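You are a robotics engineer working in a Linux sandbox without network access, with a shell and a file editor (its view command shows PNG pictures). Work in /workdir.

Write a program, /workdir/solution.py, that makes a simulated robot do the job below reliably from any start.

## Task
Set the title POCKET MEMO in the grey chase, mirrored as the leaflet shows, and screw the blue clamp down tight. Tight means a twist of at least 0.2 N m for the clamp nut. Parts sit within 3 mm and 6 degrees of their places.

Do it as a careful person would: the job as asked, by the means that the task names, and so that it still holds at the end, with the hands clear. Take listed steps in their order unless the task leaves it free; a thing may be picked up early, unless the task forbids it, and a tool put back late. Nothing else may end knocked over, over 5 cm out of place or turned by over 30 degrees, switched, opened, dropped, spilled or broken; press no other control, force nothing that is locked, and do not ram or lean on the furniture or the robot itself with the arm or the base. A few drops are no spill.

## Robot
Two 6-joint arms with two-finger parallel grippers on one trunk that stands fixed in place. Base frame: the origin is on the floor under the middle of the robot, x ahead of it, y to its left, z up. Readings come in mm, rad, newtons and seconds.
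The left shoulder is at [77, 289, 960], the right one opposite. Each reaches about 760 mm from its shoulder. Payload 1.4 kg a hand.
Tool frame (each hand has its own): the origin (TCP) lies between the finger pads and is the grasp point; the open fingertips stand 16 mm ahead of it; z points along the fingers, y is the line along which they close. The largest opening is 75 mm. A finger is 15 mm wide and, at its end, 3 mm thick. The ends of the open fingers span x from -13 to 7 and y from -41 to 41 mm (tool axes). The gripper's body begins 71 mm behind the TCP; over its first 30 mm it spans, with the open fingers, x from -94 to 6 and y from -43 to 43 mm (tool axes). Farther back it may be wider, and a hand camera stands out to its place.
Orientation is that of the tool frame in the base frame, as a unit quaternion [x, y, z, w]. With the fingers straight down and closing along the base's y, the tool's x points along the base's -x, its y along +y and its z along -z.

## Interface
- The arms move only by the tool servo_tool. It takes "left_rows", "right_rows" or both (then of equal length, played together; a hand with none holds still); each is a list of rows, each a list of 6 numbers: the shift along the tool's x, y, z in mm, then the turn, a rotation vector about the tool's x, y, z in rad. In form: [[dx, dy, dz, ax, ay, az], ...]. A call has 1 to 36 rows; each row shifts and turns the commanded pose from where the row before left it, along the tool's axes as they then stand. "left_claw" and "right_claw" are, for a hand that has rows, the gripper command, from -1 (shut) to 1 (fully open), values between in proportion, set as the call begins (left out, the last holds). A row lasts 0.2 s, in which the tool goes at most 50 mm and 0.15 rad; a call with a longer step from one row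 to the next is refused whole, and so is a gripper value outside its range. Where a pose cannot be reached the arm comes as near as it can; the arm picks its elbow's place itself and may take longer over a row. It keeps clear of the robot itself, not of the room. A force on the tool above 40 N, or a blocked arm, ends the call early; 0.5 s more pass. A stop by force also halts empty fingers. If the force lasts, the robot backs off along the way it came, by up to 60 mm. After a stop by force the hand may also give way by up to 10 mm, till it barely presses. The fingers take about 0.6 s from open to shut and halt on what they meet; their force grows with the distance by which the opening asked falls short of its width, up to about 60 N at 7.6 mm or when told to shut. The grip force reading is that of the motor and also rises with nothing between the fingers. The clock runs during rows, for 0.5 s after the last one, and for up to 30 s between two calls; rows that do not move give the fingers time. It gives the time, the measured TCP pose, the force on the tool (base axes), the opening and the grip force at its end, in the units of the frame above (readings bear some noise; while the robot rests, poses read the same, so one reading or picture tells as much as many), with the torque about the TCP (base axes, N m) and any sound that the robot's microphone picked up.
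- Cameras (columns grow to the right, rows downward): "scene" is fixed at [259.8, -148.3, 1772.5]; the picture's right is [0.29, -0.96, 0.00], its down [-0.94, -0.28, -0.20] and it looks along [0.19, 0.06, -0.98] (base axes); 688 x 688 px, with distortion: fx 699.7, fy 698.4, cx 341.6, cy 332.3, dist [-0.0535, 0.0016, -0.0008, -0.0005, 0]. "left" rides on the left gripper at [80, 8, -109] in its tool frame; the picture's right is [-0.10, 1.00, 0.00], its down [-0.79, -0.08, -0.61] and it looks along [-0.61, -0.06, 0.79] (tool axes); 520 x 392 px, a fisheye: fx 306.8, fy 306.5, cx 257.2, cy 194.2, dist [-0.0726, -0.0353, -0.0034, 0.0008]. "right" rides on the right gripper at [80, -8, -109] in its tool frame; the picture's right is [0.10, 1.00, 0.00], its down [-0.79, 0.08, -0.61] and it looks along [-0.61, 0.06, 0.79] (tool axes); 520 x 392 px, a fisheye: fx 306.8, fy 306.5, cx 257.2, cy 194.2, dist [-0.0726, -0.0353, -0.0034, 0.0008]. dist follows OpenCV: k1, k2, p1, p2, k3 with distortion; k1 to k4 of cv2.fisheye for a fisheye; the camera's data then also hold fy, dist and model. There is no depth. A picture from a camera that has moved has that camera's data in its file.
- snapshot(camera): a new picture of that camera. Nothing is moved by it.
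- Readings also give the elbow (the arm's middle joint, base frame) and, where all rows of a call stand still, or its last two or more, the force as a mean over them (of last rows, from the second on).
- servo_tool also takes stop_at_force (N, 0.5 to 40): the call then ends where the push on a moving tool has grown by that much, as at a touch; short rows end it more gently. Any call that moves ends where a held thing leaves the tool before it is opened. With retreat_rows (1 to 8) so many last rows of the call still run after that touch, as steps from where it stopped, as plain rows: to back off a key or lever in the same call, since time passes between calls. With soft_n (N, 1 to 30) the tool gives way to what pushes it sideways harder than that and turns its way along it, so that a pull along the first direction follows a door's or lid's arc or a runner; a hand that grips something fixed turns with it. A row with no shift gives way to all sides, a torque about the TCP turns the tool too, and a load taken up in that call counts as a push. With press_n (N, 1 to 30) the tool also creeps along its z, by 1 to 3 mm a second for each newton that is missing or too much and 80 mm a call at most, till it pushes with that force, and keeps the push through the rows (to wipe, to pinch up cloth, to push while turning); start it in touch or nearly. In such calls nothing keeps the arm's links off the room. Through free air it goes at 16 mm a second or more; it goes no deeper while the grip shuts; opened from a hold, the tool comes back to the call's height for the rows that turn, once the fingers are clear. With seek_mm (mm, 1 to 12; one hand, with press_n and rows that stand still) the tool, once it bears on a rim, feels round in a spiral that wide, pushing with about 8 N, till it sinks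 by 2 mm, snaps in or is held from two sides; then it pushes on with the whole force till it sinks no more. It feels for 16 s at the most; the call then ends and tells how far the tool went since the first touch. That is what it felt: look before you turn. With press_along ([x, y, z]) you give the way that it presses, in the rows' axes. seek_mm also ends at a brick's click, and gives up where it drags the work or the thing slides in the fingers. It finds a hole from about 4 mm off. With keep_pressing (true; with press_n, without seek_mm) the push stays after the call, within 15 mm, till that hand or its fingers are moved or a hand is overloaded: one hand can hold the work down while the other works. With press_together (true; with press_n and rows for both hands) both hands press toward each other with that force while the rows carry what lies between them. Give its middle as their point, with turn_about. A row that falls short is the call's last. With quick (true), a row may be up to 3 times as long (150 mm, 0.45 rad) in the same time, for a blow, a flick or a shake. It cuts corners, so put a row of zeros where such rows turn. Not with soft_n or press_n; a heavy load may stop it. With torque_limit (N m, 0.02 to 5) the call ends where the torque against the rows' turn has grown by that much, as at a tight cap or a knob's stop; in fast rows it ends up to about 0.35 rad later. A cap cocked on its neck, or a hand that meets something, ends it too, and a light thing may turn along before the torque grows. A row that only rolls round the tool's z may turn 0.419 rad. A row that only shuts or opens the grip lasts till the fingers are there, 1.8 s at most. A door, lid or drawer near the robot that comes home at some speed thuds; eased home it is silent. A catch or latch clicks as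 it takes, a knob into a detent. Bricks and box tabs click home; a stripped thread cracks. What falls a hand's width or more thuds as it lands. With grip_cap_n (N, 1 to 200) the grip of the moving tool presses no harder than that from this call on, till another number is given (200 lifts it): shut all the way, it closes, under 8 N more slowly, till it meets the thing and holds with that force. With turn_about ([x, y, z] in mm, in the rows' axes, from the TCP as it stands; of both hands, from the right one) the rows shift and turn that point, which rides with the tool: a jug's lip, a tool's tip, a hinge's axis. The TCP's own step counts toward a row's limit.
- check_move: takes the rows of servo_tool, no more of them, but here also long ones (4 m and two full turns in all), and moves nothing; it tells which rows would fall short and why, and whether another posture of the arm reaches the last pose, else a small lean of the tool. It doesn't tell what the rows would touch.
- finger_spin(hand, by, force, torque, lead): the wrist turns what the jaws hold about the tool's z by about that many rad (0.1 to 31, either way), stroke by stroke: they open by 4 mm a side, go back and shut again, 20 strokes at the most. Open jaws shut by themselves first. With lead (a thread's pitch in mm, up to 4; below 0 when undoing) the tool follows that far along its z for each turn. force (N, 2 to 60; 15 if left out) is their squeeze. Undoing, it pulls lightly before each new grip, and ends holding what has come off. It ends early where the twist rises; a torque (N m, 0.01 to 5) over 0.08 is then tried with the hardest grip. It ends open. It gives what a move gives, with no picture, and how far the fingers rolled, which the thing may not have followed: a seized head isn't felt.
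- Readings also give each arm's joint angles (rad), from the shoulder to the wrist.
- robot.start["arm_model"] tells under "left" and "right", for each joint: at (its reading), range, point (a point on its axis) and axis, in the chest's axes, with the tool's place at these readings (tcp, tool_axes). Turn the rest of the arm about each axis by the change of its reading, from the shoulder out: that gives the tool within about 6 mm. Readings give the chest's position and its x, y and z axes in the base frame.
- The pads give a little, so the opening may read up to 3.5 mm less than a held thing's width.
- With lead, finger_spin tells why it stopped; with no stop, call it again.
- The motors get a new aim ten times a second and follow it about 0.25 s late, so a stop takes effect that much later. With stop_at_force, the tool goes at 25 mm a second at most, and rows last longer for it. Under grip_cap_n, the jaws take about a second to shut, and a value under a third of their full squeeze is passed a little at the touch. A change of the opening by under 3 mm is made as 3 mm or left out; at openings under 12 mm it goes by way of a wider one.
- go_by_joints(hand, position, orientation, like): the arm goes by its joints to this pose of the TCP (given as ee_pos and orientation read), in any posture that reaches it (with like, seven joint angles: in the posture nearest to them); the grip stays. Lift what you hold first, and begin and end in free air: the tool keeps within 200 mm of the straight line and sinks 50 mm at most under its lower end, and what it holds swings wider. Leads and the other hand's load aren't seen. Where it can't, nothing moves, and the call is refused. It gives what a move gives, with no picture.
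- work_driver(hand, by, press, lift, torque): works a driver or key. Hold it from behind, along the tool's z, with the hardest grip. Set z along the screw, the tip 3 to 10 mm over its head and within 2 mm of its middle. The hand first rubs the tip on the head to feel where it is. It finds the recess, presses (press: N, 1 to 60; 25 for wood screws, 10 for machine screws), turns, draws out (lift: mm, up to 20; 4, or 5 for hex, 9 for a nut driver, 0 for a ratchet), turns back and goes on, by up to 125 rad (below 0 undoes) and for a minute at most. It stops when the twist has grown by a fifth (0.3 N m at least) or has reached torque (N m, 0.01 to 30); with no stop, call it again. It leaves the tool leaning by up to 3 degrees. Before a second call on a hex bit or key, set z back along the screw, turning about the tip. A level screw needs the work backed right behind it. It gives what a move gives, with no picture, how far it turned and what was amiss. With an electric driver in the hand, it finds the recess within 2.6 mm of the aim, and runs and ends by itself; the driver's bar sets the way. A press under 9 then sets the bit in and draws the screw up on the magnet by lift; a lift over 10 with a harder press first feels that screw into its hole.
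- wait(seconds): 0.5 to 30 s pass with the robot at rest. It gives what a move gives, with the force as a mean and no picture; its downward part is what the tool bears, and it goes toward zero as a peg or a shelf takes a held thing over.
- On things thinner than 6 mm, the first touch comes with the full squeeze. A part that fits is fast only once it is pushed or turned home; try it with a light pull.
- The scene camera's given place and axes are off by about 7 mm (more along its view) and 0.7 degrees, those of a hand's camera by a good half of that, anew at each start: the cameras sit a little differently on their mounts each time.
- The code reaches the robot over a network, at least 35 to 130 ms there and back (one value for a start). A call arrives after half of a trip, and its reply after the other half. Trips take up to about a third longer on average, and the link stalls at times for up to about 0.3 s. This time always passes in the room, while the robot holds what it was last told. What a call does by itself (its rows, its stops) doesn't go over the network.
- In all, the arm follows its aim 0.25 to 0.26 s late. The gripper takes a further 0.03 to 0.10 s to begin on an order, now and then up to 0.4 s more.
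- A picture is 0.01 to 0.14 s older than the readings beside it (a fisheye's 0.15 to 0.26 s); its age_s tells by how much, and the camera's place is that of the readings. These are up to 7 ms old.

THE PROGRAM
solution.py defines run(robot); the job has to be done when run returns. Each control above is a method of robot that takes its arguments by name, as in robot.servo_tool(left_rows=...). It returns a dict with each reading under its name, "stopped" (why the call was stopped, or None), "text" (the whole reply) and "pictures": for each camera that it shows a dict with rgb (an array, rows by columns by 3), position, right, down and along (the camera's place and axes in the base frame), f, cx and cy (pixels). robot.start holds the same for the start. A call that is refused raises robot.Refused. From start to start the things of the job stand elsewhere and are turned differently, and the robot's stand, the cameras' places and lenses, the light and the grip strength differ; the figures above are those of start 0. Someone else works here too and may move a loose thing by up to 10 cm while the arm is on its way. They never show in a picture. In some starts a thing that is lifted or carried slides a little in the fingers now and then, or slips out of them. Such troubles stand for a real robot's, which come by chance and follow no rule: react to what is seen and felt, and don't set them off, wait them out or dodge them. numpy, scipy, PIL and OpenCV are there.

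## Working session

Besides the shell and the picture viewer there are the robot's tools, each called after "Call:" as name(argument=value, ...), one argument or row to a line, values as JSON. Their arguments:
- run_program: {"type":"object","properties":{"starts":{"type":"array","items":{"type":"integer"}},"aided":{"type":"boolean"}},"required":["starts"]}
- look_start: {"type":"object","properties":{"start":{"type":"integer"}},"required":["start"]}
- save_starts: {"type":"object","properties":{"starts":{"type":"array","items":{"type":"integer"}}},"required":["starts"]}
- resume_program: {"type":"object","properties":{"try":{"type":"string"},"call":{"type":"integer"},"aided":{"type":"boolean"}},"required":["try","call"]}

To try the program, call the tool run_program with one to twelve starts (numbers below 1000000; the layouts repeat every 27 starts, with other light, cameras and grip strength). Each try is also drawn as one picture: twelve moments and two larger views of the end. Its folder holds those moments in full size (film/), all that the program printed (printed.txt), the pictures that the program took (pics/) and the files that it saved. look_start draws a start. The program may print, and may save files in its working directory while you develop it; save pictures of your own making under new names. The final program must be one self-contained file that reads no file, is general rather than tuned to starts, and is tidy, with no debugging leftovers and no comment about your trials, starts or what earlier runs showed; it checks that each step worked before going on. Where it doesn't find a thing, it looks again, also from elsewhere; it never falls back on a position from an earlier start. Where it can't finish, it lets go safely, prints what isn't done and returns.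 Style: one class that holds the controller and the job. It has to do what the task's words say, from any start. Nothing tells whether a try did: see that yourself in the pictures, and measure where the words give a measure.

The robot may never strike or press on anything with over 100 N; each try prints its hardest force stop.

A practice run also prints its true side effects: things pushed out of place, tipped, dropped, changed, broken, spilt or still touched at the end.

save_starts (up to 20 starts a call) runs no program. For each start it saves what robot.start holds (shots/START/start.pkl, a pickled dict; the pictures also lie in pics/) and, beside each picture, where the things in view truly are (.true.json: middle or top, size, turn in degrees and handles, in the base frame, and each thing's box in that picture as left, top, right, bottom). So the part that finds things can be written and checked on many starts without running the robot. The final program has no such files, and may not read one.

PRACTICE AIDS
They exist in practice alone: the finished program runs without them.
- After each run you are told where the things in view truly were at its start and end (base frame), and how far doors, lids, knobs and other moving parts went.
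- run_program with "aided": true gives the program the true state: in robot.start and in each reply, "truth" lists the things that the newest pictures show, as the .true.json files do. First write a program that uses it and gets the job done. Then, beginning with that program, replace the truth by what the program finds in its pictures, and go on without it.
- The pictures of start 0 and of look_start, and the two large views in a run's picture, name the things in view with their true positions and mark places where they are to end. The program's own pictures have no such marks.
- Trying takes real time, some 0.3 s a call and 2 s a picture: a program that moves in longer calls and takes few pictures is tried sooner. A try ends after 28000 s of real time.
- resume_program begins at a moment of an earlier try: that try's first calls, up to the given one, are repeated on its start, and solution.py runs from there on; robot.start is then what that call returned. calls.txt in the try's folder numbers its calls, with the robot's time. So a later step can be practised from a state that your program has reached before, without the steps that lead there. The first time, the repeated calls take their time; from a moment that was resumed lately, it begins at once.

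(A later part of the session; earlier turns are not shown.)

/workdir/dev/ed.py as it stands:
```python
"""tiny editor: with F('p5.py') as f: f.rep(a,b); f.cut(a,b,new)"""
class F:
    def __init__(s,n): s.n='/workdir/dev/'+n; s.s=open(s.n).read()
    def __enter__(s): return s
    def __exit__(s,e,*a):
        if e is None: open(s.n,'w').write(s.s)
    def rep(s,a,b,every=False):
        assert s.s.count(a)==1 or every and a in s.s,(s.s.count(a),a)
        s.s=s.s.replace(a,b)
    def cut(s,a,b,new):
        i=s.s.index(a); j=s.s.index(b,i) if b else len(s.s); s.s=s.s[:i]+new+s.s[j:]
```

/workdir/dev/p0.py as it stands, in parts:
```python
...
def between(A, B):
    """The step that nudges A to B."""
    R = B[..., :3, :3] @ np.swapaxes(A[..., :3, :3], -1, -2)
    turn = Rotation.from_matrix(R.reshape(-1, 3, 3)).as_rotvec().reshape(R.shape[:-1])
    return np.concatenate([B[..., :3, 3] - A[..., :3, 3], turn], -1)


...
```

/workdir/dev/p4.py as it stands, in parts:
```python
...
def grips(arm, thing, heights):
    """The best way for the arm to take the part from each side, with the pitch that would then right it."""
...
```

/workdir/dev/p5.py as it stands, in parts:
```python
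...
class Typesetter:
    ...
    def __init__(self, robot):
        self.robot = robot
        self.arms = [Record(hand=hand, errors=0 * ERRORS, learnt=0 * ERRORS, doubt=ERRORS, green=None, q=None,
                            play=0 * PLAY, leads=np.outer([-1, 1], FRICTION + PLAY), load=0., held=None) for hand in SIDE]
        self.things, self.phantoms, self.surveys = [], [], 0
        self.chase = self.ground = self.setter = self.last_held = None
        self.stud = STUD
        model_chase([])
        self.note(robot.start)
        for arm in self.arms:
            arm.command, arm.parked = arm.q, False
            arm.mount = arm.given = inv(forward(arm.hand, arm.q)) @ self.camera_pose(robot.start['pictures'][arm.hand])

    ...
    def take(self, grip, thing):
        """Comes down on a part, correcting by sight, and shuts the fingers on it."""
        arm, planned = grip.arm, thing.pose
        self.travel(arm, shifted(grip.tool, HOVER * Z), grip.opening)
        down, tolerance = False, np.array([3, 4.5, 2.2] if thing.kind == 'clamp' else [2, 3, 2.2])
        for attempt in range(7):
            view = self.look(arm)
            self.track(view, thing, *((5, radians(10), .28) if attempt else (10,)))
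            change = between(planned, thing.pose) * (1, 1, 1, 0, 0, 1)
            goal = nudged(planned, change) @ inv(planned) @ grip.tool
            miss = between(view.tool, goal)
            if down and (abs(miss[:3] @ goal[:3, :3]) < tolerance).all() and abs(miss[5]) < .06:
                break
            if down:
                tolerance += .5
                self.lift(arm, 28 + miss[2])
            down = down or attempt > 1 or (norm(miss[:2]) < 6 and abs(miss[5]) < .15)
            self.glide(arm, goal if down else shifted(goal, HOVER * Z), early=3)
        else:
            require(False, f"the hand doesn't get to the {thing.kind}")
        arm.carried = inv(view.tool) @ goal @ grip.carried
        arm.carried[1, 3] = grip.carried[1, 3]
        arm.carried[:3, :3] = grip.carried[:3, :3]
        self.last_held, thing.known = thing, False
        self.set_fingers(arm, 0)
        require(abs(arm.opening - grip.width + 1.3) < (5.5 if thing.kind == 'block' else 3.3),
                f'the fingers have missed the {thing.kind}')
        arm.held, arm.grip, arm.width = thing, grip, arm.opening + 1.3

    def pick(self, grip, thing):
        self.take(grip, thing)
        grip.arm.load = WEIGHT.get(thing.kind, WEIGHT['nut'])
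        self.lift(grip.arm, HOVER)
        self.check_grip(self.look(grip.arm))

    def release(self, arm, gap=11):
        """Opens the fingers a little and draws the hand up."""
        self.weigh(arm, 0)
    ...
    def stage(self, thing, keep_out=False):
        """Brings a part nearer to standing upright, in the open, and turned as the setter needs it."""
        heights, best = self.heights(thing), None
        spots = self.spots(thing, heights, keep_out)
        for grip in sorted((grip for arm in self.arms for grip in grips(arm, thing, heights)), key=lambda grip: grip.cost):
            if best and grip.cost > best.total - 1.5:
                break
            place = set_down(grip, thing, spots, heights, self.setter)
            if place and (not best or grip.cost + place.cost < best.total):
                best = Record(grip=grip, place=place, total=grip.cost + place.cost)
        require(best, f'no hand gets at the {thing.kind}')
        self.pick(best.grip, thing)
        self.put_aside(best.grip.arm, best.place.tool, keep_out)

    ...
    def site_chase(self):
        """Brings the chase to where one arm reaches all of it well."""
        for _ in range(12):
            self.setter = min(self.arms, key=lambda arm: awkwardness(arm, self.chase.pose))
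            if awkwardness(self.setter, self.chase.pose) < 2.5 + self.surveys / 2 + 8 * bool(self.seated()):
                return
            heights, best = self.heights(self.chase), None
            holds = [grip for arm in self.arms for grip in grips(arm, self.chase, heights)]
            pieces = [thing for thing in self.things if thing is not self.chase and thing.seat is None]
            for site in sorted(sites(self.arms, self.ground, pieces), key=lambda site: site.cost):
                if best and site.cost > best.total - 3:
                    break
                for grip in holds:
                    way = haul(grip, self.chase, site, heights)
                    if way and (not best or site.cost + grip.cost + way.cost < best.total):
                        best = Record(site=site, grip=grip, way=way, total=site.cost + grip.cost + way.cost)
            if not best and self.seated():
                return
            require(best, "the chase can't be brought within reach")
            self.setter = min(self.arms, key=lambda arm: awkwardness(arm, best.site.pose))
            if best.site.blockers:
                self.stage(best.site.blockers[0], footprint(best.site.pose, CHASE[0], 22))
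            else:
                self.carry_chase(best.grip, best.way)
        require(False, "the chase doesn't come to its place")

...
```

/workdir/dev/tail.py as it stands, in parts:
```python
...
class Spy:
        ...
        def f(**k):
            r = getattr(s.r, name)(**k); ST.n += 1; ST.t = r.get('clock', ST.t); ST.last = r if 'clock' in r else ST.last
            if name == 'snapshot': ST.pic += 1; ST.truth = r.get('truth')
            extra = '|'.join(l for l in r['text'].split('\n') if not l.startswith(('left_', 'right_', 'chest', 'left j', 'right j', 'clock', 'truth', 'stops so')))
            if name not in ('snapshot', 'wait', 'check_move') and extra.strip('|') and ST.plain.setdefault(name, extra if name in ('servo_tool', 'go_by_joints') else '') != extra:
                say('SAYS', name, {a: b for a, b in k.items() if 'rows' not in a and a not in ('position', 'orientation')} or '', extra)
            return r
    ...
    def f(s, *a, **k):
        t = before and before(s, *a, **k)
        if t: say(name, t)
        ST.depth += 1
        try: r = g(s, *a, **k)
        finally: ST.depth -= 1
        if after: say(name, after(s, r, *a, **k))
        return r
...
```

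```bash
cd /workdir/dev; cat p4.py; cat tail.py
```

```text
# ---------------------------------------------------------------- planning grips

MARGINS = (1, 3, 6, 10)                 # sideways room that a hand may be left
PITCHES = radians([-39, 45])            # beyond these the hand's body or camera meets the table
HOVER = 38.                             # how far above its goal a hand stops to look
SOFTEST = 5.8                           # mm / N; in a softer posture the chase's weight blocks the arm
HANDLES = dict(clamp=CLAMP[0], chase=np.array([[-3.4, -6.35, 0], [19.4, 6.35, RAIL]]))


def handle(kind):
    """The box by which a part is gripped."""
    return HANDLES.get(kind, SHAPES[kind].bounds)


def twins(thing):
    """The turns that leave a part as it is."""
    flips = rot(pi * np.array([0 * Z, Z, X, Y]))
    if thing.kind == 'nut':
        return frame((about(Z, radians(np.arange(0, 360, 15)))[:, None] @ flips[::2]).reshape(-1, 3, 3))
    return frame(flips[:4 if thing.kind == 'spacer' else 2 if thing.kind == 'O' and abs(thing.nick) < 1 else 1])


def levelled(pose):
    """The pose laid on its nearest face."""
    R = pose[..., :3, :3]
    axis = abs(R[..., 2:, :]).argmax(-1)[..., None]
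    up = np.take_along_axis(R * np.sign(R[..., 2:, :]), axis, -1)[..., 0]
    turn = np.cross(up, Z)
    return nudged(pose, np.concatenate([0 * turn, turn / np.sinc(np.arccos(np.minimum(up[..., 2:], 1)) / pi)], -1))


def relief(ground, things):
    """The heights to clear, widened by each of the margins."""
    height = ground.height.astype(np.float32)
    for thing in things:
        for box in SHAPES[thing.kind].boxes if thing.kind in HANDLES else [handle(thing.kind)]:
            np.maximum(height, carry(thing.pose, corners(box))[:, 2].max() - TABLE, out=height, where=footprint(thing.pose, box))
    return np.stack([cv2.dilate(height, disc(margin)) for margin in MARGINS], -1) + TABLE


def hand_points(opening, width):
    """Points on the hand's outside, and on the way that its fingers close."""
    points = []
    for z in (16, 11, 5, -3, -13, -22, -31, -41, -51, -61, -70):
        (flat, thick, _), (flare, _, _) = ([np.interp(-z, -side[:, 2], column) for column in side.T]
                                           for side in (FINGER[::2], FINGER[1::2]))
        across = [width / 2, opening / 2, opening / 2 + thick]
        points.append(grid(np.linspace(flare, flat, int((flat - flare) / 8) + 2), np.r_[across, np.negative(across)], [z]))
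    points += [grid(np.arange(-96, 10, 8), span(48, 8), [-69]), grid([-97], span(48, 8), [-57, -85, -101, -130]),
               grid([64, 80, 97], span(24, 8), [-92, -109, -126])]
    return np.vstack([part.reshape(-1, 3) for part in points])


def room(heights, poses, points):
    """For each pose of these points, how many of the margins they keep."""
    points = carry(poses, points)
    return (points[..., 2:] > lookup(heights, points) + 1).all(-2).sum(-1)


def reach(arm, poses):
    """The leeway that the arm has at the poses and above them."""
    return np.minimum(leeway(solve(arm, poses)), leeway(solve(arm, shifted(poses, HOVER * Z))))


def softness(arm, q):
    """How many mm a newton of load pulls the tool off its command."""
    slopes = jacobian(arm.hand, q)[..., :3, :]
    return norm((slopes * slopes[..., 2:, :] / STIFFNESS).sum(-1), axis=-1)


def unease(leeways, rooms):
    """The cost of working near the joints' limits or near other things."""
    return np.where(leeways > .03, .1 / np.maximum(leeways, .03), np.inf) + np.array([np.inf, 3, 1, .3, 0])[rooms]


def grip_pose(kind, pose, yaw, pitch, depth, ahead=0.):
    """The tool's pose that has the fingertips this deep below the top of the part's handle."""
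    box, R = handle(kind), tool_axes(yaw, pitch)
    place = carry(pose, box.mean(0) + 2.5 * Z * (abs(pose[2, 2]) < .7)) - R[..., 2] * 11 - (R[..., 0].T * ahead).T
    place[..., 2] = extent(kind, pose)[1] - depth - (R[..., 2, :] @ (FINGER[:2] * (1, 0, 1)).T).min(-1)
    return frame(R, place)


def setting_grip(kind):
    """The tool's pose on a part for setting it: over its hole, or above the rails and just behind its leading face."""
    width, _, height = np.ptp(SHAPES[kind].bounds, axis=0)
    if kind == 'clamp':
        return shifted(grip_pose(kind, np.eye(4), pi, 0, height + .5), X * (HOLE[0] - CLAMP[0, :, 0].mean()))
    if kind == 'nut':
        return grip_pose(kind, np.eye(4), pi, 0, height - 3)
    return grip_pose(kind, np.eye(4), pi, 0, height - RAIL - .7, max(9 - width / 2, 1))


def setting_width(kind):
    return np.ptp(SHAPES[kind].boxes[-1, :, 1]) if kind == 'clamp' else np.ptp(SHAPES[kind].bounds[:, 1])


def setting_grips(arm, thing, poses, heights):
    """For each upright pose of a part, its best grip for setting and the cost of that."""
    width, poses = setting_width(thing.kind), poses[:, None] @ twins(thing)
    tools = levelled(poses) @ setting_grip(thing.kind)
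    leeways = np.where(poses[..., 2, 2] > .985, reach(arm, tools), 0)
    rooms = np.zeros(leeways.shape, int)
    rooms[leeways > .03] = room(heights, shifted(tools[leeways > .03], 3 * Z * (thing.kind == 'clamp')), hand_points(width + 16, width))
    costs = unease(leeways, rooms)
    best = np.arange(len(poses)), costs.argmin(1)
    return tools[best], costs[best]


def grips(arm, thing, heights):
    """The best way for the arm to take the part from each side, with the pitch that would then right it."""
    found, box, upright = [], handle(thing.kind), twins(thing)
    sides = [(pose, 1) for pose in thing.pose @ upright if pose[2, 2] > 0] if thing.kind == 'nut' else [
        (max(thing.pose @ upright, key=lambda pose: pose[2, 2]), axis) for axis in range(3)]
    for pose, axis in sides:
        slant = pose[2, axis]
        if abs(slant) > (.1 if thing.kind == 'nut' else .42) or (thing.kind == 'chase' and axis != 1):
            continue
        squeeze = np.r_[0, 0, 0, slant * np.cross(Z, pose[:3, axis])]
        pose = nudged(pose, squeeze)
        width, height = np.ptp(box[:, axis]), abs(pose[2, :3]) @ np.ptp(box, axis=0)
        for closing in [pose[:3, axis]] if thing.kind == 'nut' else [pose[:3, axis], -pose[:3, axis]]:
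            yaw = heading(np.cross(closing, Z))
            twists = [0] if thing.kind in ('nut', 'chase') else [0, -12, 12, -24, 24]
            twist, pitch, depth, ahead = grid(radians(twists), np.linspace(*PITCHES, 15),
                                              np.linspace(min(height - 2.5, 13), 6.5, 3), [0, -3, 3]).reshape(-1, 4).T
            tools = grip_pose(thing.kind, pose, yaw + twist, pitch, depth, ahead)
            leeways, costs, openings = reach(arm, tools), np.full(len(tools), np.inf), np.zeros(len(tools))
            near = np.flatnonzero(leeways > .03)
            for extra in (13,) if thing.kind == 'chase' else (22, 15, 9):
                cost = unease(leeways[near], room(heights, tools[near], hand_points(width + extra, width))) + (22 - extra) / 8
                openings[near[cost < costs[near]]] = width + extra
                costs[near] = np.minimum(costs[near], cost)
            costs += pitch ** 2 + 20 * twist ** 2 + 15 / depth + abs(ahead) / 3 + 30 * slant ** 2
            if thing.kind == 'chase':
                costs += 2 * np.maximum(softness(arm, solve(arm, tools)) - 4, 0) ** 2 + 20 * (leeways < .065)
            ends = [pose, pose @ upright[2]] if thing.kind == 'spacer' and pose[2, 2] < .7 else [pose]
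            rightings = [-np.arctan2(closing @ np.cross(end[:3, 2], Z), end[2, 2]) for end in ends if axis != 2]
            rightings = [turn for one in rightings for turn in ((pi / 2, -pi / 2) if abs(one) > 2.4 else (one,))]
            for righting in rightings + [0] * int(pose[2, 2] < .7):
                left = abs(np.clip(pitch + righting, *PITCHES) - pitch - righting)
                total = costs + np.where(left < radians(13), 30 * left ** 2, np.inf)
                best = total.argmin()
                if np.isfinite(total[best]):
                    square = grip_pose(thing.kind, pose, yaw, pitch[best], depth[best], ahead[best])
                    found.append(Record(arm=arm, tool=tools[best], opening=openings[best], width=width, cost=total[best],
                                        carried=inv(square) @ nudged(thing.pose, squeeze),
                                        pitch=np.clip(pitch[best] + righting, *PITCHES)))
    return sorted(found, key=lambda grip: grip.cost)


def free_spots(kind, ground, heights, keep_out, near, count):
    """Roomy places on the bare table, the nearest first."""
    free = ground.bare & ~keep_out & (heights[..., 0] <= TABLE)
    gap = cv2.distanceTransform(np.uint8(np.pad(free[1:], ((1, 0), (0, 0)))), cv2.DIST_L2, 5)
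    spots = grid(np.arange(240, 640, 28), span(448, 28), [TABLE]).reshape(-1, 3)
    spots = spots[lookup(gap, spots) > norm(SHAPES[kind].high) + 14]
    costs = norm(spots[:, :2] - near, axis=1) / 100 + 60 / lookup(gap, spots)
    return spots[np.argsort(costs)[:count]], np.sort(costs)[:count]


def set_down(grip, thing, spots, heights, setter):
    """The best place to put a part that is held so: ready for the setter's grip, or else as near to that as may be."""
    places, place_costs = (np.repeat(values, 15, 0) for values in spots)
    yaws = heading(places - SHOULDER[grip.arm.hand]) + np.tile(np.linspace(-2.1, 2.1, 15), len(spots[0]))
    tools = frame(tool_axes(yaws, grip.pitch))
    poses = tools @ grip.carried
    shifts = places - poses[:, :3, 3]
    shifts[:, 2] = TABLE - extent(thing.kind, poses[0])[0]
    tools, poses = shifted(tools, shifts), levelled(shifted(poses, shifts))
    leeways = reach(grip.arm, tools)
    near = np.flatnonzero(leeways > .06)
    if not len(near):
        return None
    tools, poses = tools[near], poses[near]
    rooms = room(heights, shifted(tools, 3 * Z * (thing.kind == 'clamp')), hand_points(grip.width + 12, grip.width))
    costs = place_costs[near] + unease(leeways[near], rooms) + 15 * (1 - (poses[0] @ twins(thing))[:, 2, 2].max())
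    costs += np.minimum(2 * setting_grips(setter, thing, poses, heights)[1], 9)
    best = costs.argmin()
    return Record(tool=tools[best], pose=poses[best], cost=costs[best]) if np.isfinite(costs[best]) else None


# ---------------------------------------------------------------- planning the chase's place

KNURL = 10.         # the fingertips' height in the chase when they turn the nut, clear of the clamp's tongue
STROKE_END = 1.7    # how far the hand rolls either way on the nut


def seats():
    """The parts with their poses in the chase, in the leaflet's order."""
    for y, row in ((SLOT, 'POCKET'), (-SLOT, ['spacer', *'MEMO', 'spacer'])):
        for kind, end in zip(row, WALL - np.cumsum([WIDTH[kind] for kind in row])):
            yield kind, frame(p=(end + WIDTH[kind] / 2, y, SHAPES[kind].high[2]))
    yield 'clamp', frame(p=(STUD[0] - HOLE[0], 0, SHAPES['clamp'].high[2]))
    yield 'nut', frame(p=(*STUD[:2], np.ptp(CLAMP[1, :, 2]) + NUT_HEIGHT / 2))


def on_stud(arm, stud, rolls):
    """Tool poses with the fingertips about this point of the stud."""
    R = tool_axes(heading(stud - SHOULDER[arm.hand]) + rolls)
    return frame(R, stud + 1.5 * R[..., 0] + FINGER[0, 2] * Z)


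def awkwardness(arm, poses):
    """How ill the arm works at a chase that lies so; it does best with the end wall facing its shoulder."""
    out = poses[..., :3, 3] - SHOULDER[arm.hand]
    askew = wrapped(heading(-poses[..., :3, 0]) - heading(out))
    tools = np.concatenate([poses[..., None, :, :] @ [seat @ setting_grip(kind) for kind, seat in list(seats())[::6]],
                            on_stud(arm, carry(poses, [[*STUD[:2], KNURL]]), np.array([-STROKE_END, STROKE_END]))], -3)
    cramp = np.maximum(.1 - leeway(solve(arm, tools)).min(-1), 0)
    return (askew / .35) ** 2 + (np.maximum(abs(norm(out[..., :2], axis=-1) - 345) - 25, 0) / 20) ** 2 + (cramp / .025) ** 2


def sites(arms, ground, pieces):
    """Places for the chase on the bare table, each with its cost and the pieces that stand in the way."""
    body = grid(span(95, 9.5), span(48, 9.6), [0]).reshape(-1, 3)
    for arm in arms:
        swing, out, askew = grid(radians(np.arange(-25, 61, 4)), np.arange(290, 411, 15), span(3, .2)).reshape(-1, 3).T
        swing = swing * -SIDE[arm.hand]
        places = SHOULDER[arm.hand] * (1, 1, 0) + about(Z, swing)[..., 0] * out[:, None] + (TABLE + FLOOR) * Z
        poses = frame(about(Z, swing + askew + pi), places)
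        poses = poses[lookup(ground.bare, carry(poses, body)).all(1)]
        for pose, cost in zip(poses, awkwardness(arm, poses)):
            blockers = [piece for piece in pieces if (abs(carry(inv(pose), piece.pose[:3, 3])[:2])
                                                      < CHASE[0, 1, :2] + norm(SHAPES[piece.kind].high[:2]) + 14).all()]
            yield Record(pose=pose, blockers=blockers, cost=cost + 1.5 * len(blockers))


def haul(grip, chase, site, heights):
    """The tool's poses that carry the chase to the site clear of all, and how high that is; None if none do."""
    step = between(chase.pose, site.pose)
    body = grid(span(90, 9), span(43, 8.6), [0]).reshape(-1, 3)
    for turn in (step[5], step[5] - np.sign(step[5]) * 2 * pi):
        poses = nudged(levelled(chase.pose), np.linspace(0, 1, 25)[:, None] * np.r_[step[:2], 0, 0, 0, turn])
        lift = lookup(heights[..., -1], carry(poses, body)).max() - TABLE + 20
        tools = poses @ inv(levelled(chase.pose)) @ grip.tool
        path = solve(grip.arm, shifted(tools, lift * Z))
        if min(leeway(path).min(), reach(grip.arm, tools[-1])) > .05 and softness(grip.arm, path).max() < SOFTEST:
            return Record(tools=tools, lift=lift, cost=lift / 20 + norm(step[:2]) / 150 + abs(turn) / 3)
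    return None


# ---- development logging
import pickle, time, traceback, functools
np.set_printoptions(precision=1, suppress=True, linewidth=200)
LOG, OUT, ST = [], open('dev.txt', 'w'), Record(plain={'servo_tool': '', 'go_by_joints': ''}, t=0, n=0, pic=0, depth=0, truth=None, t0=time.time(), me=None)
def say(*a): print('%5.0f p%03d ' % (ST.t, ST.pic) + ' ' * ST.depth + ' '.join(map(str, a)), file=OUT, flush=True)
def pp(T): return '(%.1f %.1f %.1f y%.1f t%.1f)' % (*T[:3, 3], np.degrees(heading(T[:3, 0])), np.degrees(np.arccos(np.clip(abs(T[2, 2]), 0, 1))))
def dd(d): return '[%.1f %.1f %.1f|%.1f %.1f %.1f]' % (*d[:3], *np.degrees(d[3:]))
def true_of(pose):
    c = [t for t in ST.truth or [] if 'centre' in t and norm(np.array(t['centre'][:2]) - pose[:2, 3]) < 12 and 'board' not in t['name']]
    return ' T:%s %s y%d t%d' % (c[0]['name'][:8], (np.array(c[0]['centre']) - pose[:3, 3]).round(1), c[0]['yaw'], c[0]['tilt']) if c else ''
def slim(x):
    if isinstance(x, Record): return Record(**{k: slim(v) for k, v in vars(x).items() if k not in ('marks', 'grip', 'rgb', 'tone', 'field', 'free', 'change', 'ground')})
    if isinstance(x, list): return [slim(v) for v in x]
    return x.copy() if isinstance(x, np.ndarray) else x
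class Spy:
    def __init__(s, r):
        s.r = r; s.start = dict(r.start); s.Refused = r.Refused
        if len(s.start.get('pictures') or ()) < 2:
            s.start = dict(r.wait(seconds=.5)); s.start['pictures'] = {h: r.snapshot(camera=h)['pictures'][h] for h in SIDE}; ST.pic = 2
    def __getattr__(s, name):
        def f(**k):
            r = getattr(s.r, name)(**k); ST.n += 1; ST.t = r.get('clock', ST.t); ST.last = r if 'clock' in r else ST.last
            if name == 'snapshot': ST.pic += 1; ST.truth = r.get('truth')
            extra = '|'.join(l for l in r['text'].split('\n') if not l.startswith(('left_', 'right_', 'chest', 'left j', 'right j', 'clock', 'truth', 'stops so')))
            if name not in ('snapshot', 'wait', 'check_move') and extra.strip('|') and ST.plain.setdefault(name, extra if name in ('servo_tool', 'go_by_joints') else '') != extra:
                say('SAYS', name, {a: b for a, b in k.items() if 'rows' not in a and a not in ('position', 'orientation')} or '', extra)
            return r
        return f
def wrap(name, before=None, after=None):
    g = getattr(Typesetter, name, None)
    if g is None: return
    def f(s, *a, **k):
        t = before and before(s, *a, **k)
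        if t: say(name, t)
        ST.depth += 1
        try: r = g(s, *a, **k)
        finally: ST.depth -= 1
        if after: say(name, after(s, r, *a, **k))
        return r
    setattr(Typesetter, name, f)
def snapped(s, v, arm): LOG.append(('view', ST.pic, slim(v), slim(s.things), ST.truth)); return v
_snap = Typesetter.snap
Typesetter.snap = lambda s, arm: snapped(s, _snap(s, arm), arm)
_search = search
def search(*a, **k): ST.fit = _search(*a, **k); return ST.fit
_require = require
def require(c, t):
    if not c: say('TROUBLE', t, 'lastfit %.2f/%d' % (ST.fit.score, ST.fit.count) if hasattr(ST, 'fit') else ''); LOG.append(('trouble', ST.pic, t))
    _require(c, t)
def found(s, r, views, near):
    LOG.append(('survey', ST.pic, slim(views), slim(s.things), Record(**{k: slim(v) if k == 'chase' else np.float16(v) if v.dtype == float else v for k, v in vars(s.ground).items()}), slim(s.arms)))
    return ' '.join('%s%s' % (t.kind, pp(t.pose).split(' t')[0] + ('L)' if abs(t.pose[2, 2]) < .9 else ')')) for t in s.things if t.seat is None) + ' call %d' % ST.n
wrap('find_all', after=found)
wrap('track', after=lambda s, r, v, t, *a, **k: LOG.append(('fit', ST.pic, slim(r))) or '%s %.2f/%d %s%s' % (t.kind, r.score, r.count, pp(r.pose), true_of(r.pose)))
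wrap('check_grip', after=lambda s, r, v: LOG.append(('fit', ST.pic, slim(r))) or '%.2f/%d w%.1f at %s pitch %.1f%s' % (r.score, r.count, v.arm.opening, v.arm.carried[:3, 3], np.degrees(np.arctan2(v.arm.carried[0, 2], -v.arm.carried[2, 2])), true_of(r.pose)))
wrap('glide', before=lambda s, arm, *g, **k: setattr(ST, 'q0', arm.q), after=lambda s, r, arm, *goals, **k: LOG.append(('glide', ST.pic, arm.hand, ST.q0, arm.q, arm.command, k.get('free', True), arm.load, solve(arm, goals[-1]))) or 'miss %s%s' % (dd(between(s.tool(arm), goals[-1])), ' load %.1f' % arm.load if arm.load else ''))
wrap('twist', after=lambda s, r, arm, roll, tips, pace: '%.2f tq %.2f trail %.0f w %.1f' % (roll, r, (arm.command - arm.q)[5] * 1e3, arm.opening))
wrap('take', before=lambda s, g, t: '%s %s %s tool %s open %d cost %.1f call %d' % (t.kind, g.arm.hand, pp(t.pose), pp(g.tool), g.opening, getattr(g, 'cost', 0), ST.n))
wrap('put', before=lambda s, arm, tool: pp(tool))
wrap('carry_chase', before=lambda s, g, w: 'lift %d to %s' % (w.lift, pp(w.tools[-1])))
wrap('fill', before=lambda s, k, seat: '%s ======== call %d' % (k, ST.n))
wrap('confirm', after=lambda s, r, t, seat: '%s OFF %s' % (t.kind, dd(between(seat, t.seat))))
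wrap('identify', after=lambda s, r, t: t.kind)
wrap('steer', after=lambda s, r, arm, *p, **k: 'to %s lack %s' % (np.array(p[-1]), r))
wrap('sight', after=lambda s, r, arm: dd(between(np.eye(4), r)))
wrap('screw_down', before=lambda s, seat: '======== call %d' % ST.n)
_nick = nick_depth
def nick_depth(v, pose, side): r = _nick(v, pose, side); say('nick side %d depth %.3f detail %.2f' % (side, r, facing(v, pose, (0, side * 8.5, -6), side * Y))); return r
def run(robot):
    me = ST.me = Typesetter(Spy(robot))
    try: DEV(me)
    except Exception: say(traceback.format_exc())
    finally:
        say('END real %.0f s cpu %.0f calls %d' % (time.time() - ST.t0, time.process_time(), ST.n), [(a.leads * 1e3).round() for a in me.arms])
        pickle.dump(LOG, open('log.pkl', 'wb'))
ATTEMPTS = 9
def print(*a, **k):
    import builtins, sys
    if 'file' in k: return builtins.print(*a, **k)
    if sys.exc_info()[0] not in (None, RuntimeError): say('TROUBLE CRASH', traceback.format_exc())
    say('PRINT', *a)
def DEV(me): me.work()
```

```bash
cd /workdir/dev; cat p3.py
```

```text
# ---------------------------------------------------------------- mapping the table

WOOD, GREY, BLUE = np.array([[.39, -.14], [.17, .18], [-.13, .57]])    # hues as against the table's
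PALE = np.array([.34, .94])    # away from both table and wood: brass lies below zero, steel above
LEAFLET_RISE = 2.5


def hue(rgb):
    """Red and blue against green, whatever the brightness."""
    logs = np.log(np.float32(rgb) + 10)
    return logs[..., ::2] - logs[..., 1:2]


def yellowness(rgb):
    return hue(rgb) @ (1, -1)


def table_hue(views):
    hues = []
    for view in views:
        picture, detail = (image[::6, ::6] for image in from_above(view, TABLE))
        hues.append(hue(picture)[(detail > .7) & (picture[..., 1] < 245)])
    hues = np.concatenate(hues)
    return np.median(hues[hues[:, 0] <= np.median(hues[:, 0])], 0)


def overview(views):
    """The table from above: its hues, how much yellower or bluer than table and boards it is, and what was seen."""
    sums, weights = np.zeros((2,) + CELLS + (2,)), np.full((2,) + CELLS + (1,), 1e-9)
    for view in views:
        for i, (height, power) in enumerate(((4, 6), (12, 2))):
            picture, detail = from_above(view, TABLE + height)
            weight = detail[..., None] ** power * np.where(picture[..., 1:2] < 250, 1, .05)
            sums[i] += (hue(picture) - view.arm.green) * weight
            weights[i] += weight
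    hues, raised = np.float32(sums / weights)
    return cv2.GaussianBlur(hues, (0, 0), 1), np.float32(raised @ PALE), weights[0, ..., 0] > .2 ** 6


def disc(radius):
    return cv2.getStructuringElement(cv2.MORPH_ELLIPSE, (2 * radius + 1,) * 2)


def footprint(pose, box, margin=0):
    """Mask of the map's cells under a box."""
    points = carry(pose, corners(np.add(box, [[-margin], [margin]])))[:, :2] - CORNER
    return cv2.fillConvexPoly(np.zeros(CELLS, np.uint8), cv2.convexHull(np.int32(points[:, ::-1] * 16)), 1, shift=4) > 0


def covered(things, margin):
    return np.any([footprint(thing.pose, SHAPES[thing.kind].bounds, margin) for thing in things], 0)


def rectangles(mask, size, count, period=pi):
    """Where rectangles of this size best fill the mask and stand free of it."""
    small = cv2.resize(np.float32(mask), None, fx=.5, fy=.5, interpolation=cv2.INTER_AREA)
    yaws, scores = np.arange(0, period, radians(2)), []
    for yaw in yaws:
        beyond = (abs(grid(span(130, 2), span(130, 2)) @ about(Z, yaw)[:2, :2]) - np.divide(size, 2)).max(-1)
        inner, ring = np.clip(.5 - beyond / 2, 0, 1), np.clip(np.minimum(beyond, 10 - beyond) / 2 + .5, 0, 1)
        scores.append(cv2.filter2D(small, -1, np.float32(inner / inner.sum() - ring / ring.sum())))
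    best, yaw = np.max(scores, 0), yaws[np.argmax(scores, 0)]
    return [frame(about(Z, yaw[tuple(cell)]), [*(CORNER + 2 * cell + .5), TABLE]) for cell in peaks(best, 61, .5, count)]


def chart(hues, seen, boards, parts):
    """What stays on the table: the level that things stand on, the height to clear, and where it is bare."""
    level, height, known = BOARD * covered(boards, -1), np.zeros(CELLS), covered(boards, 4) | covered(parts, 10)
    for board in boards:
        for box in BOARDS:
            height[footprint(board.pose, box)] = box[1, 2]
    green = (norm(hues, axis=2) < .17) & seen
    table = np.zeros(CELLS, np.uint8)
    cv2.fillConvexPoly(table, cv2.convexHull(cv2.findNonZero(cv2.morphologyEx(np.uint8(green), cv2.MORPH_OPEN, disc(20)))), 1)
    foreign = cv2.morphologyEx(np.uint8(~green & ~known & seen), cv2.MORPH_OPEN, np.ones((25, 25))) & table
    for contour in cv2.findContours(cv2.dilate(foreign, disc(6)), cv2.RETR_EXTERNAL, cv2.CHAIN_APPROX_SIMPLE)[0]:
        foreign |= cv2.erode(cv2.fillConvexPoly(0 * foreign, cv2.convexHull(contour), 1), disc(6)) & ~known
    depth = cv2.distanceTransform(foreign, cv2.DIST_L2, 5)
    height = np.maximum(height, foreign * np.clip(depth * 2, 19, 50))
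    count, labels, boxes, _ = cv2.connectedComponentsWithStats(foreign)
    for label in range(1, count):
        if boxes[label, cv2.CC_STAT_TOP] > CELLS[0] * .7 and boxes[label, cv2.CC_STAT_WIDTH] > 250:
            behind = np.maximum.accumulate(labels == label, 0)
            height[behind] = np.cumsum(behind, 0)[behind] * LEAFLET_RISE
    bare = cv2.morphologyEx(np.uint8(green | known), cv2.MORPH_CLOSE, disc(22)) & table & (height == 0)
    return Record(chase=parts[0], level=level, height=height, bare=bare > 0, open=cv2.dilate(table & ~foreign, disc(4)) > 0)


def lookup(image, points):
    """A map's values under points, the last row standing for all that lies beyond."""
    cells = np.clip(np.rint(points[..., :2] - CORNER), 0, np.subtract(CELLS, 1)).astype(int)
    return image[cells[..., 0], cells[..., 1]]


# ---------------------------------------------------------------- finding the parts

RESTS = rot(pi / 2 * np.array([0 * X, X, Y]))    # a block upright, on its front, on its side
LEANS = about(Z, np.arange(6) * pi / 3) @ about(X, radians(27))
STOCK = dict(P=1, O=2, C=1, K=1, E=2, T=1, M=2, R=1, F=1, spacer=2, nut=1)
ROLLS = about(Z, pi / 2 * np.arange(4))


def in_sight(views, point, count):
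    """The nearest views that show the point and what is round it."""
    near = point + 9 * np.vstack([np.eye(3), -np.eye(3)])
    showing = [view for view in views if clear(view, project(view, near)).all()]
    return sorted(showing, key=lambda view: norm(view.pose[:3, 3] - point))[:count]


def level_shifts(reach, heights=(0,)):
    return grid(span(reach, 1.2), span(reach, 1.2), heights).reshape(-1, 3)


def sidelong_shifts(view, point, reach):
    """Shifts that move a resting part all about a point of one picture, each the likeliest that does so."""
    ray = point - view.pose[:3, 3]
    shifts = grid(span(reach, .9), span(reach, .9)).reshape(-1, 2) @ np.linalg.svd(ray[None])[2][1:]
    shifts -= np.outer(shifts @ (ray * (1, 1, 6)) / (ray ** 2 @ (1, 1, 6)), ray)
    return shifts[abs(shifts[:, 2]) < 4.5]


def leans(pose):
    return abs(pose[2, :3]).max() < .985


def search(views, kind, pose, shifts, turn, others=()):
    """Finds a part that lies off this pose by one of the shifts and is turned by up to turn."""
    model, axis = SHAPES[kind], pose[:3, abs(pose[2, :3]).argmax()]
    turns = span(turn, min(radians(10), 2.4 / norm(model.high[:2])))
    support, count = sweep(views, kind, pose, turns, shifts, others, 1 + min(len(model.points) // 200, 3), axis)
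    merit = support / np.sqrt(count + 20) * (1 - np.minimum(abs(turns), .2) * (turn < .5))[:, None]
    turn, shift = np.unravel_index(merit.argmax(), merit.shape)
    spread = loose(2, 2, 8, 5) if leans(pose) else loose(2, 1, .7, 4)
    fit = refine(views, kind, nudged(pose, np.r_[shifts[shift], turns[turn] * axis]), spread, others)
    if kind != 'chase':
        return fit
    steps = span(shifts.max() + 2, .4)    # the long rails say nothing of the place along them; the ends do
    shifts = np.outer(steps + (inv(fit.pose) @ pose)[0, 3], fit.pose[:3, 0])
    merit = (sweep(views, 'ends', fit.pose, [0], shifts, others)[0] + 2) * np.exp(-(steps / steps[0]) ** 2 / 2)
    return refine(views, kind, shifted(fit.pose, shifts[merit.argmax()]), loose(1, 1, .7, 1), others)


def over(chase, points, boxes=CHASE):
    """Whether the points lie over these boxes of the chase."""
    local = carry(inv(chase.pose), points)[..., None, :2]
    return ((local > boxes[:, 0, :2]) & (local < boxes[:, 1, :2])).all(-1).any(-1)


def levels_near(ground, place):
    """The heights above the table at which something may rest about here."""
    near = grid(place[0] + span(10, 10), place[1] + span(10, 10), [TABLE])
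    return np.unique(np.where(over(ground.chase, near), FLOOR + RAIL * over(ground.chase, near, CHASE[1:]), lookup(ground.level, near)))


def search_ground(views, kind, R, place, ground, reach, turn, others=()):
    """Finds a part that rests in this attitude on the table, a board or the chase."""
    levels = levels_near(ground, place)
    pose = rested(kind, frame(R, [*place[:2], 0]), [TABLE])
    return search(in_sight(views, pose[:3, 3] + Z * levels[0], 5), kind, pose, level_shifts(reach, levels), turn, others)


def facing(view, pose, point, normal):
    """How many pixels fall on a mm of a face, across the way that it is foreshortened."""
    eye = carry(inv(pose), view.pose[:3, 3]) - point
    return view.focal[0] * (eye @ normal) / (eye @ eye)


def read_face(views, pose):
    """Scores for each letter and quarter turn on the top end of a block, and the evidence that this is not its plain foot."""
    scores, total, evidence = np.zeros((len(GLYPHS), 4)), 0, 0
    points = BANK.points + grid(span(1.4, .7), span(1.4, .7), [TYPE_HEIGHT / 2]).reshape(-1, 1, 3)
    middle = grid(span(5, 1), span(5, 1), [TYPE_HEIGHT / 2 - RELIEF]).reshape(-1, 3)
    for view in views:
        detail, pixels = facing(view, pose, Z * TYPE_HEIGHT / 2, Z), project(view, points, pose)
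        shown = clear(view, project(view, middle, pose)) & in_the_open(view, carry(pose, middle), 1.5)
        if detail < .35 or shown.mean() < .05:
            continue
        colours = sample(view.rgb, project(view, middle[shown], pose))
        plain = yellowness(colours).mean() > .66 or np.percentile(colours[:, 0], 15) > 215
        contrast = min(colours[:, 0].std() / (colours[:, 0].mean() + 1) / .13, 1) * (not plain)
        evidence += detail ** 2 * shown.mean() * (-1 if plain else contrast > .8)
        if shown.mean() > .6 and clear(view, pixels).mean() > .9:
            match = glyph_match(np.float32(sample(view.rgb, pixels)[..., 0]))[0].max(0) * contrast
            scores += detail ** 2 * ndimage.maximum_filter1d(match, 3, mode='wrap')[:, ::len(BANK.yaws) // 4]
            total += detail ** 2
    return scores / (total + .15), evidence


def name_block(views, fit, others=(), letters=GLYPHS):
    """Tells from its ends which of the letters a block is and fits it again as that, or else tells only its foot."""
    ends = [fit.pose, fit.pose @ frame(about(X, pi), -RELIEF * Z)]
    scores, evidence = map(np.array, zip(*[read_face(views, end) for end in ends]))
    scores[:, [letter not in letters for letter in GLYPHS]] = 0
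    end, letter, roll = np.unravel_index(scores.argmax(), scores.shape)
    if scores.max() < .52:
        return Record(**{**vars(fit), 'kind': 'block', 'pose': ends[evidence.argmax()]})
    letter = list(GLYPHS)[letter]
    fits = [refine(views, letter, ends[end] @ frame(ROLLS[roll]), loose(2, 2, .7, 4), others)
            for roll in ((0, 1) if letter == 'O' else (roll,))]
    return max(fits, key=lambda fit: fit.score)


def nick_depth(view, pose, side):
    """How much darker and greyer than beside it the line is where this side of a block may have its nick."""
    points = grid(span(4, 1), [side * DEPTH / 2], NICK + span(3.5, .5))[:, 0]
    colours = sample(view.rgb, project(view, points, pose)).mean(0)
    profile = np.log(colours[:, 0] + 10) + yellowness(colours)
    return (np.minimum(profile[:-8], profile[8:]) - profile[4:-4]).max()


def find_boards(views, hues):
    places = rectangles(norm(hues - WOOD, axis=2) < norm(hues, axis=2) * .8, (158, 158), 3, pi / 2)
    fits = [max((search(in_sight(views, place[:3, 3], 7), 'board', place @ frame(R), level_shifts(4), radians(3)) for R in ROLLS[:2]),
                key=lambda fit: fit.score) for place in places]
    return sorted(fits, key=lambda fit: -fit.score)[:2]


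def find_chase(views, hues, closing):
    """The best fit among the grey patches, with gaps in them closed that parts of this half width leave."""
    grey = cv2.morphologyEx(np.uint8(norm(hues - GREY, axis=2) < .12), cv2.MORPH_CLOSE, disc(closing))
    fits = [search(in_sight(views, place[:3, 3], 4), 'chase', place @ frame(R, FLOOR * Z), level_shifts(5, (-2, 0)), radians(3))
            for place in rectangles(grey, CHASE[0, 1, :2] * 2, 4) for R in ROLLS[::2]]
    return max(fits, key=lambda fit: fit.score, default=None)


def find_clamp(views, hues, ground, places):
    blue = cv2.GaussianBlur(np.float32(norm(hues - BLUE, axis=2) < .25), (0, 0), 25)
    fits = [search_ground(views, 'clamp', np.eye(3), place, ground, 16, pi) for place in [*places, *(CORNER + peaks(blue, 81, .15, 3))]]
    return max(fits, key=lambda fit: fit.score, default=None)


def paleness(fit):
    """How pale the part's top looks in each view of a fit."""
    R, half = fit.pose[:3, :3], SHAPES[fit.kind].high
    upward = np.round(R[2]) * half
    points = upward + grid(*[(-.6, 0, .6)] * 3).reshape(-1, 3) * (half - abs(upward))
    hues = [hue(sample(mark.view.rgb, project(mark.view, points, fit.pose))) - mark.view.arm.green for mark in fit.marks]
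    return np.reshape(hues, (-1, 2)) @ PALE


def specks(image):
    """What stands out of an image and is short in every direction."""
    image = cv2.GaussianBlur(image, (0, 0), 2)
    ends = np.rint(about(Z, np.arange(12) * pi / 12)[:, :2, 0] * 27).astype(int)
    lines = [cv2.line(np.zeros((55, 55), np.uint8), 27 - end, 27 + end, 1) for end in ends]
    return cv2.GaussianBlur(image - np.max([cv2.morphologyEx(image, cv2.MORPH_OPEN, line) for line in lines], 0), (0, 0), 3)


def brass_fits(views, place, lean, ground, known):
    """A block on each of its faces and the nut, fitted about the place, with a premium on a letter that is read."""
    fits = [search_ground(views, 'block', lean @ R, place, ground, 8, pi / 2, known) for R in RESTS]
    fits = [name_block(in_sight(views, fit.pose[:3, 3], 5), fit, known) for fit in fits]
    fits += [search_ground(views, 'nut', lean @ R, place, ground, 10, turn, known) for R, turn in zip(RESTS, (0, pi / 2))]
    for fit in fits:
        fit.score += .2 * (fit.kind in GLYPHS)
    return fits


def steel_fits(views, place, lean, ground, known):
    """The same for a spacer, with a premium on its pale top."""
    fits = [search_ground(views, 'spacer', lean @ R, place, ground, 11, pi / 2, known) for R in RESTS]
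    for fit in fits:
        fit.score += .6 * np.mean(abs(paleness(fit) - .16) < .1) - .4 if fit.marks else 0
    return fits


def find_pieces(views, odd, ground, known):
    """Fits wherever the colour tells of a piece; a strong speck that no level piece explains may be a leaning one."""
    found = []
    for sign, fitter, faint, strong, most in ((-1, brass_fits, .04, .2, 22), (1, steel_fits, .02, .08, 10)):
        signs = specks(sign * odd) * (ground.open & ~covered(known, 4))
        for cell in peaks(signs, 13, faint, most):
            fits = fitter(views, CORNER + cell, np.eye(3), ground, known)
            if max(fit.score for fit in fits) < .5 and signs[tuple(cell)] > .6 * strong and abs(CORNER + cell)[1] < 450:
                fits += [fit for lean in LEANS for fit in fitter(views, CORNER + cell, lean, ground, known)]
            for fit in fits:
                fit.score += .2 * min(lookup(signs, fit.pose[:3, 3]) / strong, 1) - .05 * leans(fit.pose)
            found += fits
    return found


def find_strays(views, kind, ground, known):
    """Fits of a block, a spacer or the nut all over the chase."""
    found = []
    for place in carry(ground.chase.pose, grid(span(70, 20), span(20, 20), [0]).reshape(-1, 3)):
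        for R in RESTS[:1 if kind == 'nut' else 3]:
            fit = search_ground(views, kind if kind in ('nut', 'spacer') else 'block', R, place, ground, 11, pi / 2 * (kind != 'nut'), known)
            if fit.score > .3:
                found.append(name_block(views, fit, known) if fit.kind == 'block' else fit)
    return found


def take_stock(fits, there, phantoms):
    """The likeliest fits that agree with the parts that the job has, beside those that are there."""
    def doubt(fit):
        vain = sum(kind == fit.kind and apart(pose, fit.pose) < 8 for kind, pose in phantoms)
        return max(abs(fit.pose[1, 3]) - 450, 0) / 250 + .15 * vain - fit.score

    things = list(there)
    for fit in sorted(fits, key=doubt):
        kinds = [thing.kind for thing in things] + [fit.kind]
        type_count = sum(kind in GLYPHS or kind == 'block' for kind in kinds)
        if (fit.score > (.4 if fit.kind == 'nut' else .52) and kinds.count(fit.kind) <= STOCK.get(fit.kind, 12) and type_count <= 12
                and all(apart(fit.pose, thing.pose) > 11 for thing in things if thing.kind not in HANDLES)):
            things.append(part(fit))
    return things


def part(fit):
    return Record(kind=fit.kind, pose=fit.pose, seat=None, nick=getattr(fit, 'nick', 0), known=False)
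```

```bash
cd /workdir/dev; cat > e.py <<'EOF'
from ed import F
with F('p5.py') as f:
    f.rep("self.things, self.phantoms, self.surveys = [], [], 0", "self.things, self.phantoms, self.vain_grips, self.surveys = [], [], [], 0")
    f.rep("""        arm, planned = grip.arm, thing.pose
""", """        arm, planned = grip.arm, thing.pose
        self.vain_grips.append(grip.tool)
""")
    f.rep("tolerance += .5\n", "tolerance += (.5, .5, .2)\n")
    f.rep("""        arm.held, arm.grip, arm.width = thing, grip, arm.opening + 1.3
""", """        arm.held, arm.grip, arm.width = thing, grip, arm.opening + 1.3
        self.vain_grips.pop()

    def holds(self, thing, heights):
        \"\"\"Both arms' grips on a part, the best first; one like those that have failed costs more.\"\"\"
        holds = [grip for arm in self.arms for grip in grips(arm, thing, heights)]
        for grip in holds:
            grip.cost += 4 * sum(norm(between(tool, grip.tool) * (1, 1, 1, 60, 60, 60)) < 20 for tool in self.vain_grips)
        return sorted(holds, key=lambda grip: grip.cost)
""")
    f.rep("for grip in sorted((grip for arm in self.arms for grip in grips(arm, thing, heights)), key=lambda grip: grip.cost):", "for grip in self.holds(thing, heights):")
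    f.rep("holds = [grip for arm in self.arms for grip in grips(arm, self.chase, heights)]\n            pieces", "holds = self.holds(self.chase, heights)\n            pieces")
with F('p4.py') as f:
    f.rep("    return sorted(found, key=lambda grip: grip.cost)\n", "    return found\n")
EOF
python3 e.py; sleep 420; cat ts.txt
```

```text
009_start108 14s 17  [C t90->block t89] MISS []
009_start111 15s 17  [O t90->block t89] [O t90->block t90] MISS []
009_start113 14s 17  MISS []
009_start115 13s 17  [T t90->block t89] MISS []
009_start118 15s 17  [O t90->block t89] MISS []
009_start120 16s 17  [O t90->block t89] MISS []
009_start123 16s 17  [T t90->block t89] MISS []
009_start125 19s 17  ?R[495. 231.] [O t90->block t89] MISS []
009_start130 15s 17  MISS []
009_start132 13s 17  [M t90->block t90] MISS []
009_start133 16s 17  [T t90->block t89] [E t90->block t89] MISS []
009_start134 14s 17  [T t90->block t90] MISS []
029_start0 17s 17  [C t90->block t90] MISS []
029_start12 17s 17  [O t90->block t89] MISS []
029_start22 13s 17  [P t90->block t89] MISS []
029_start15 17s 17  [T t90->block t89] MISS []
029_start25 14s 17  [T t90->block t89] [E t90->block t89] MISS []
029_start3 23s 17  [O t90->block t89] [O t90->block t89] MISS []
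029_start6 14s 17  MISS []
029_start7 14s 17  ?chase[548. -64.] ?R[489. 183.] [T t90->block t89] MISS ['chase']
```

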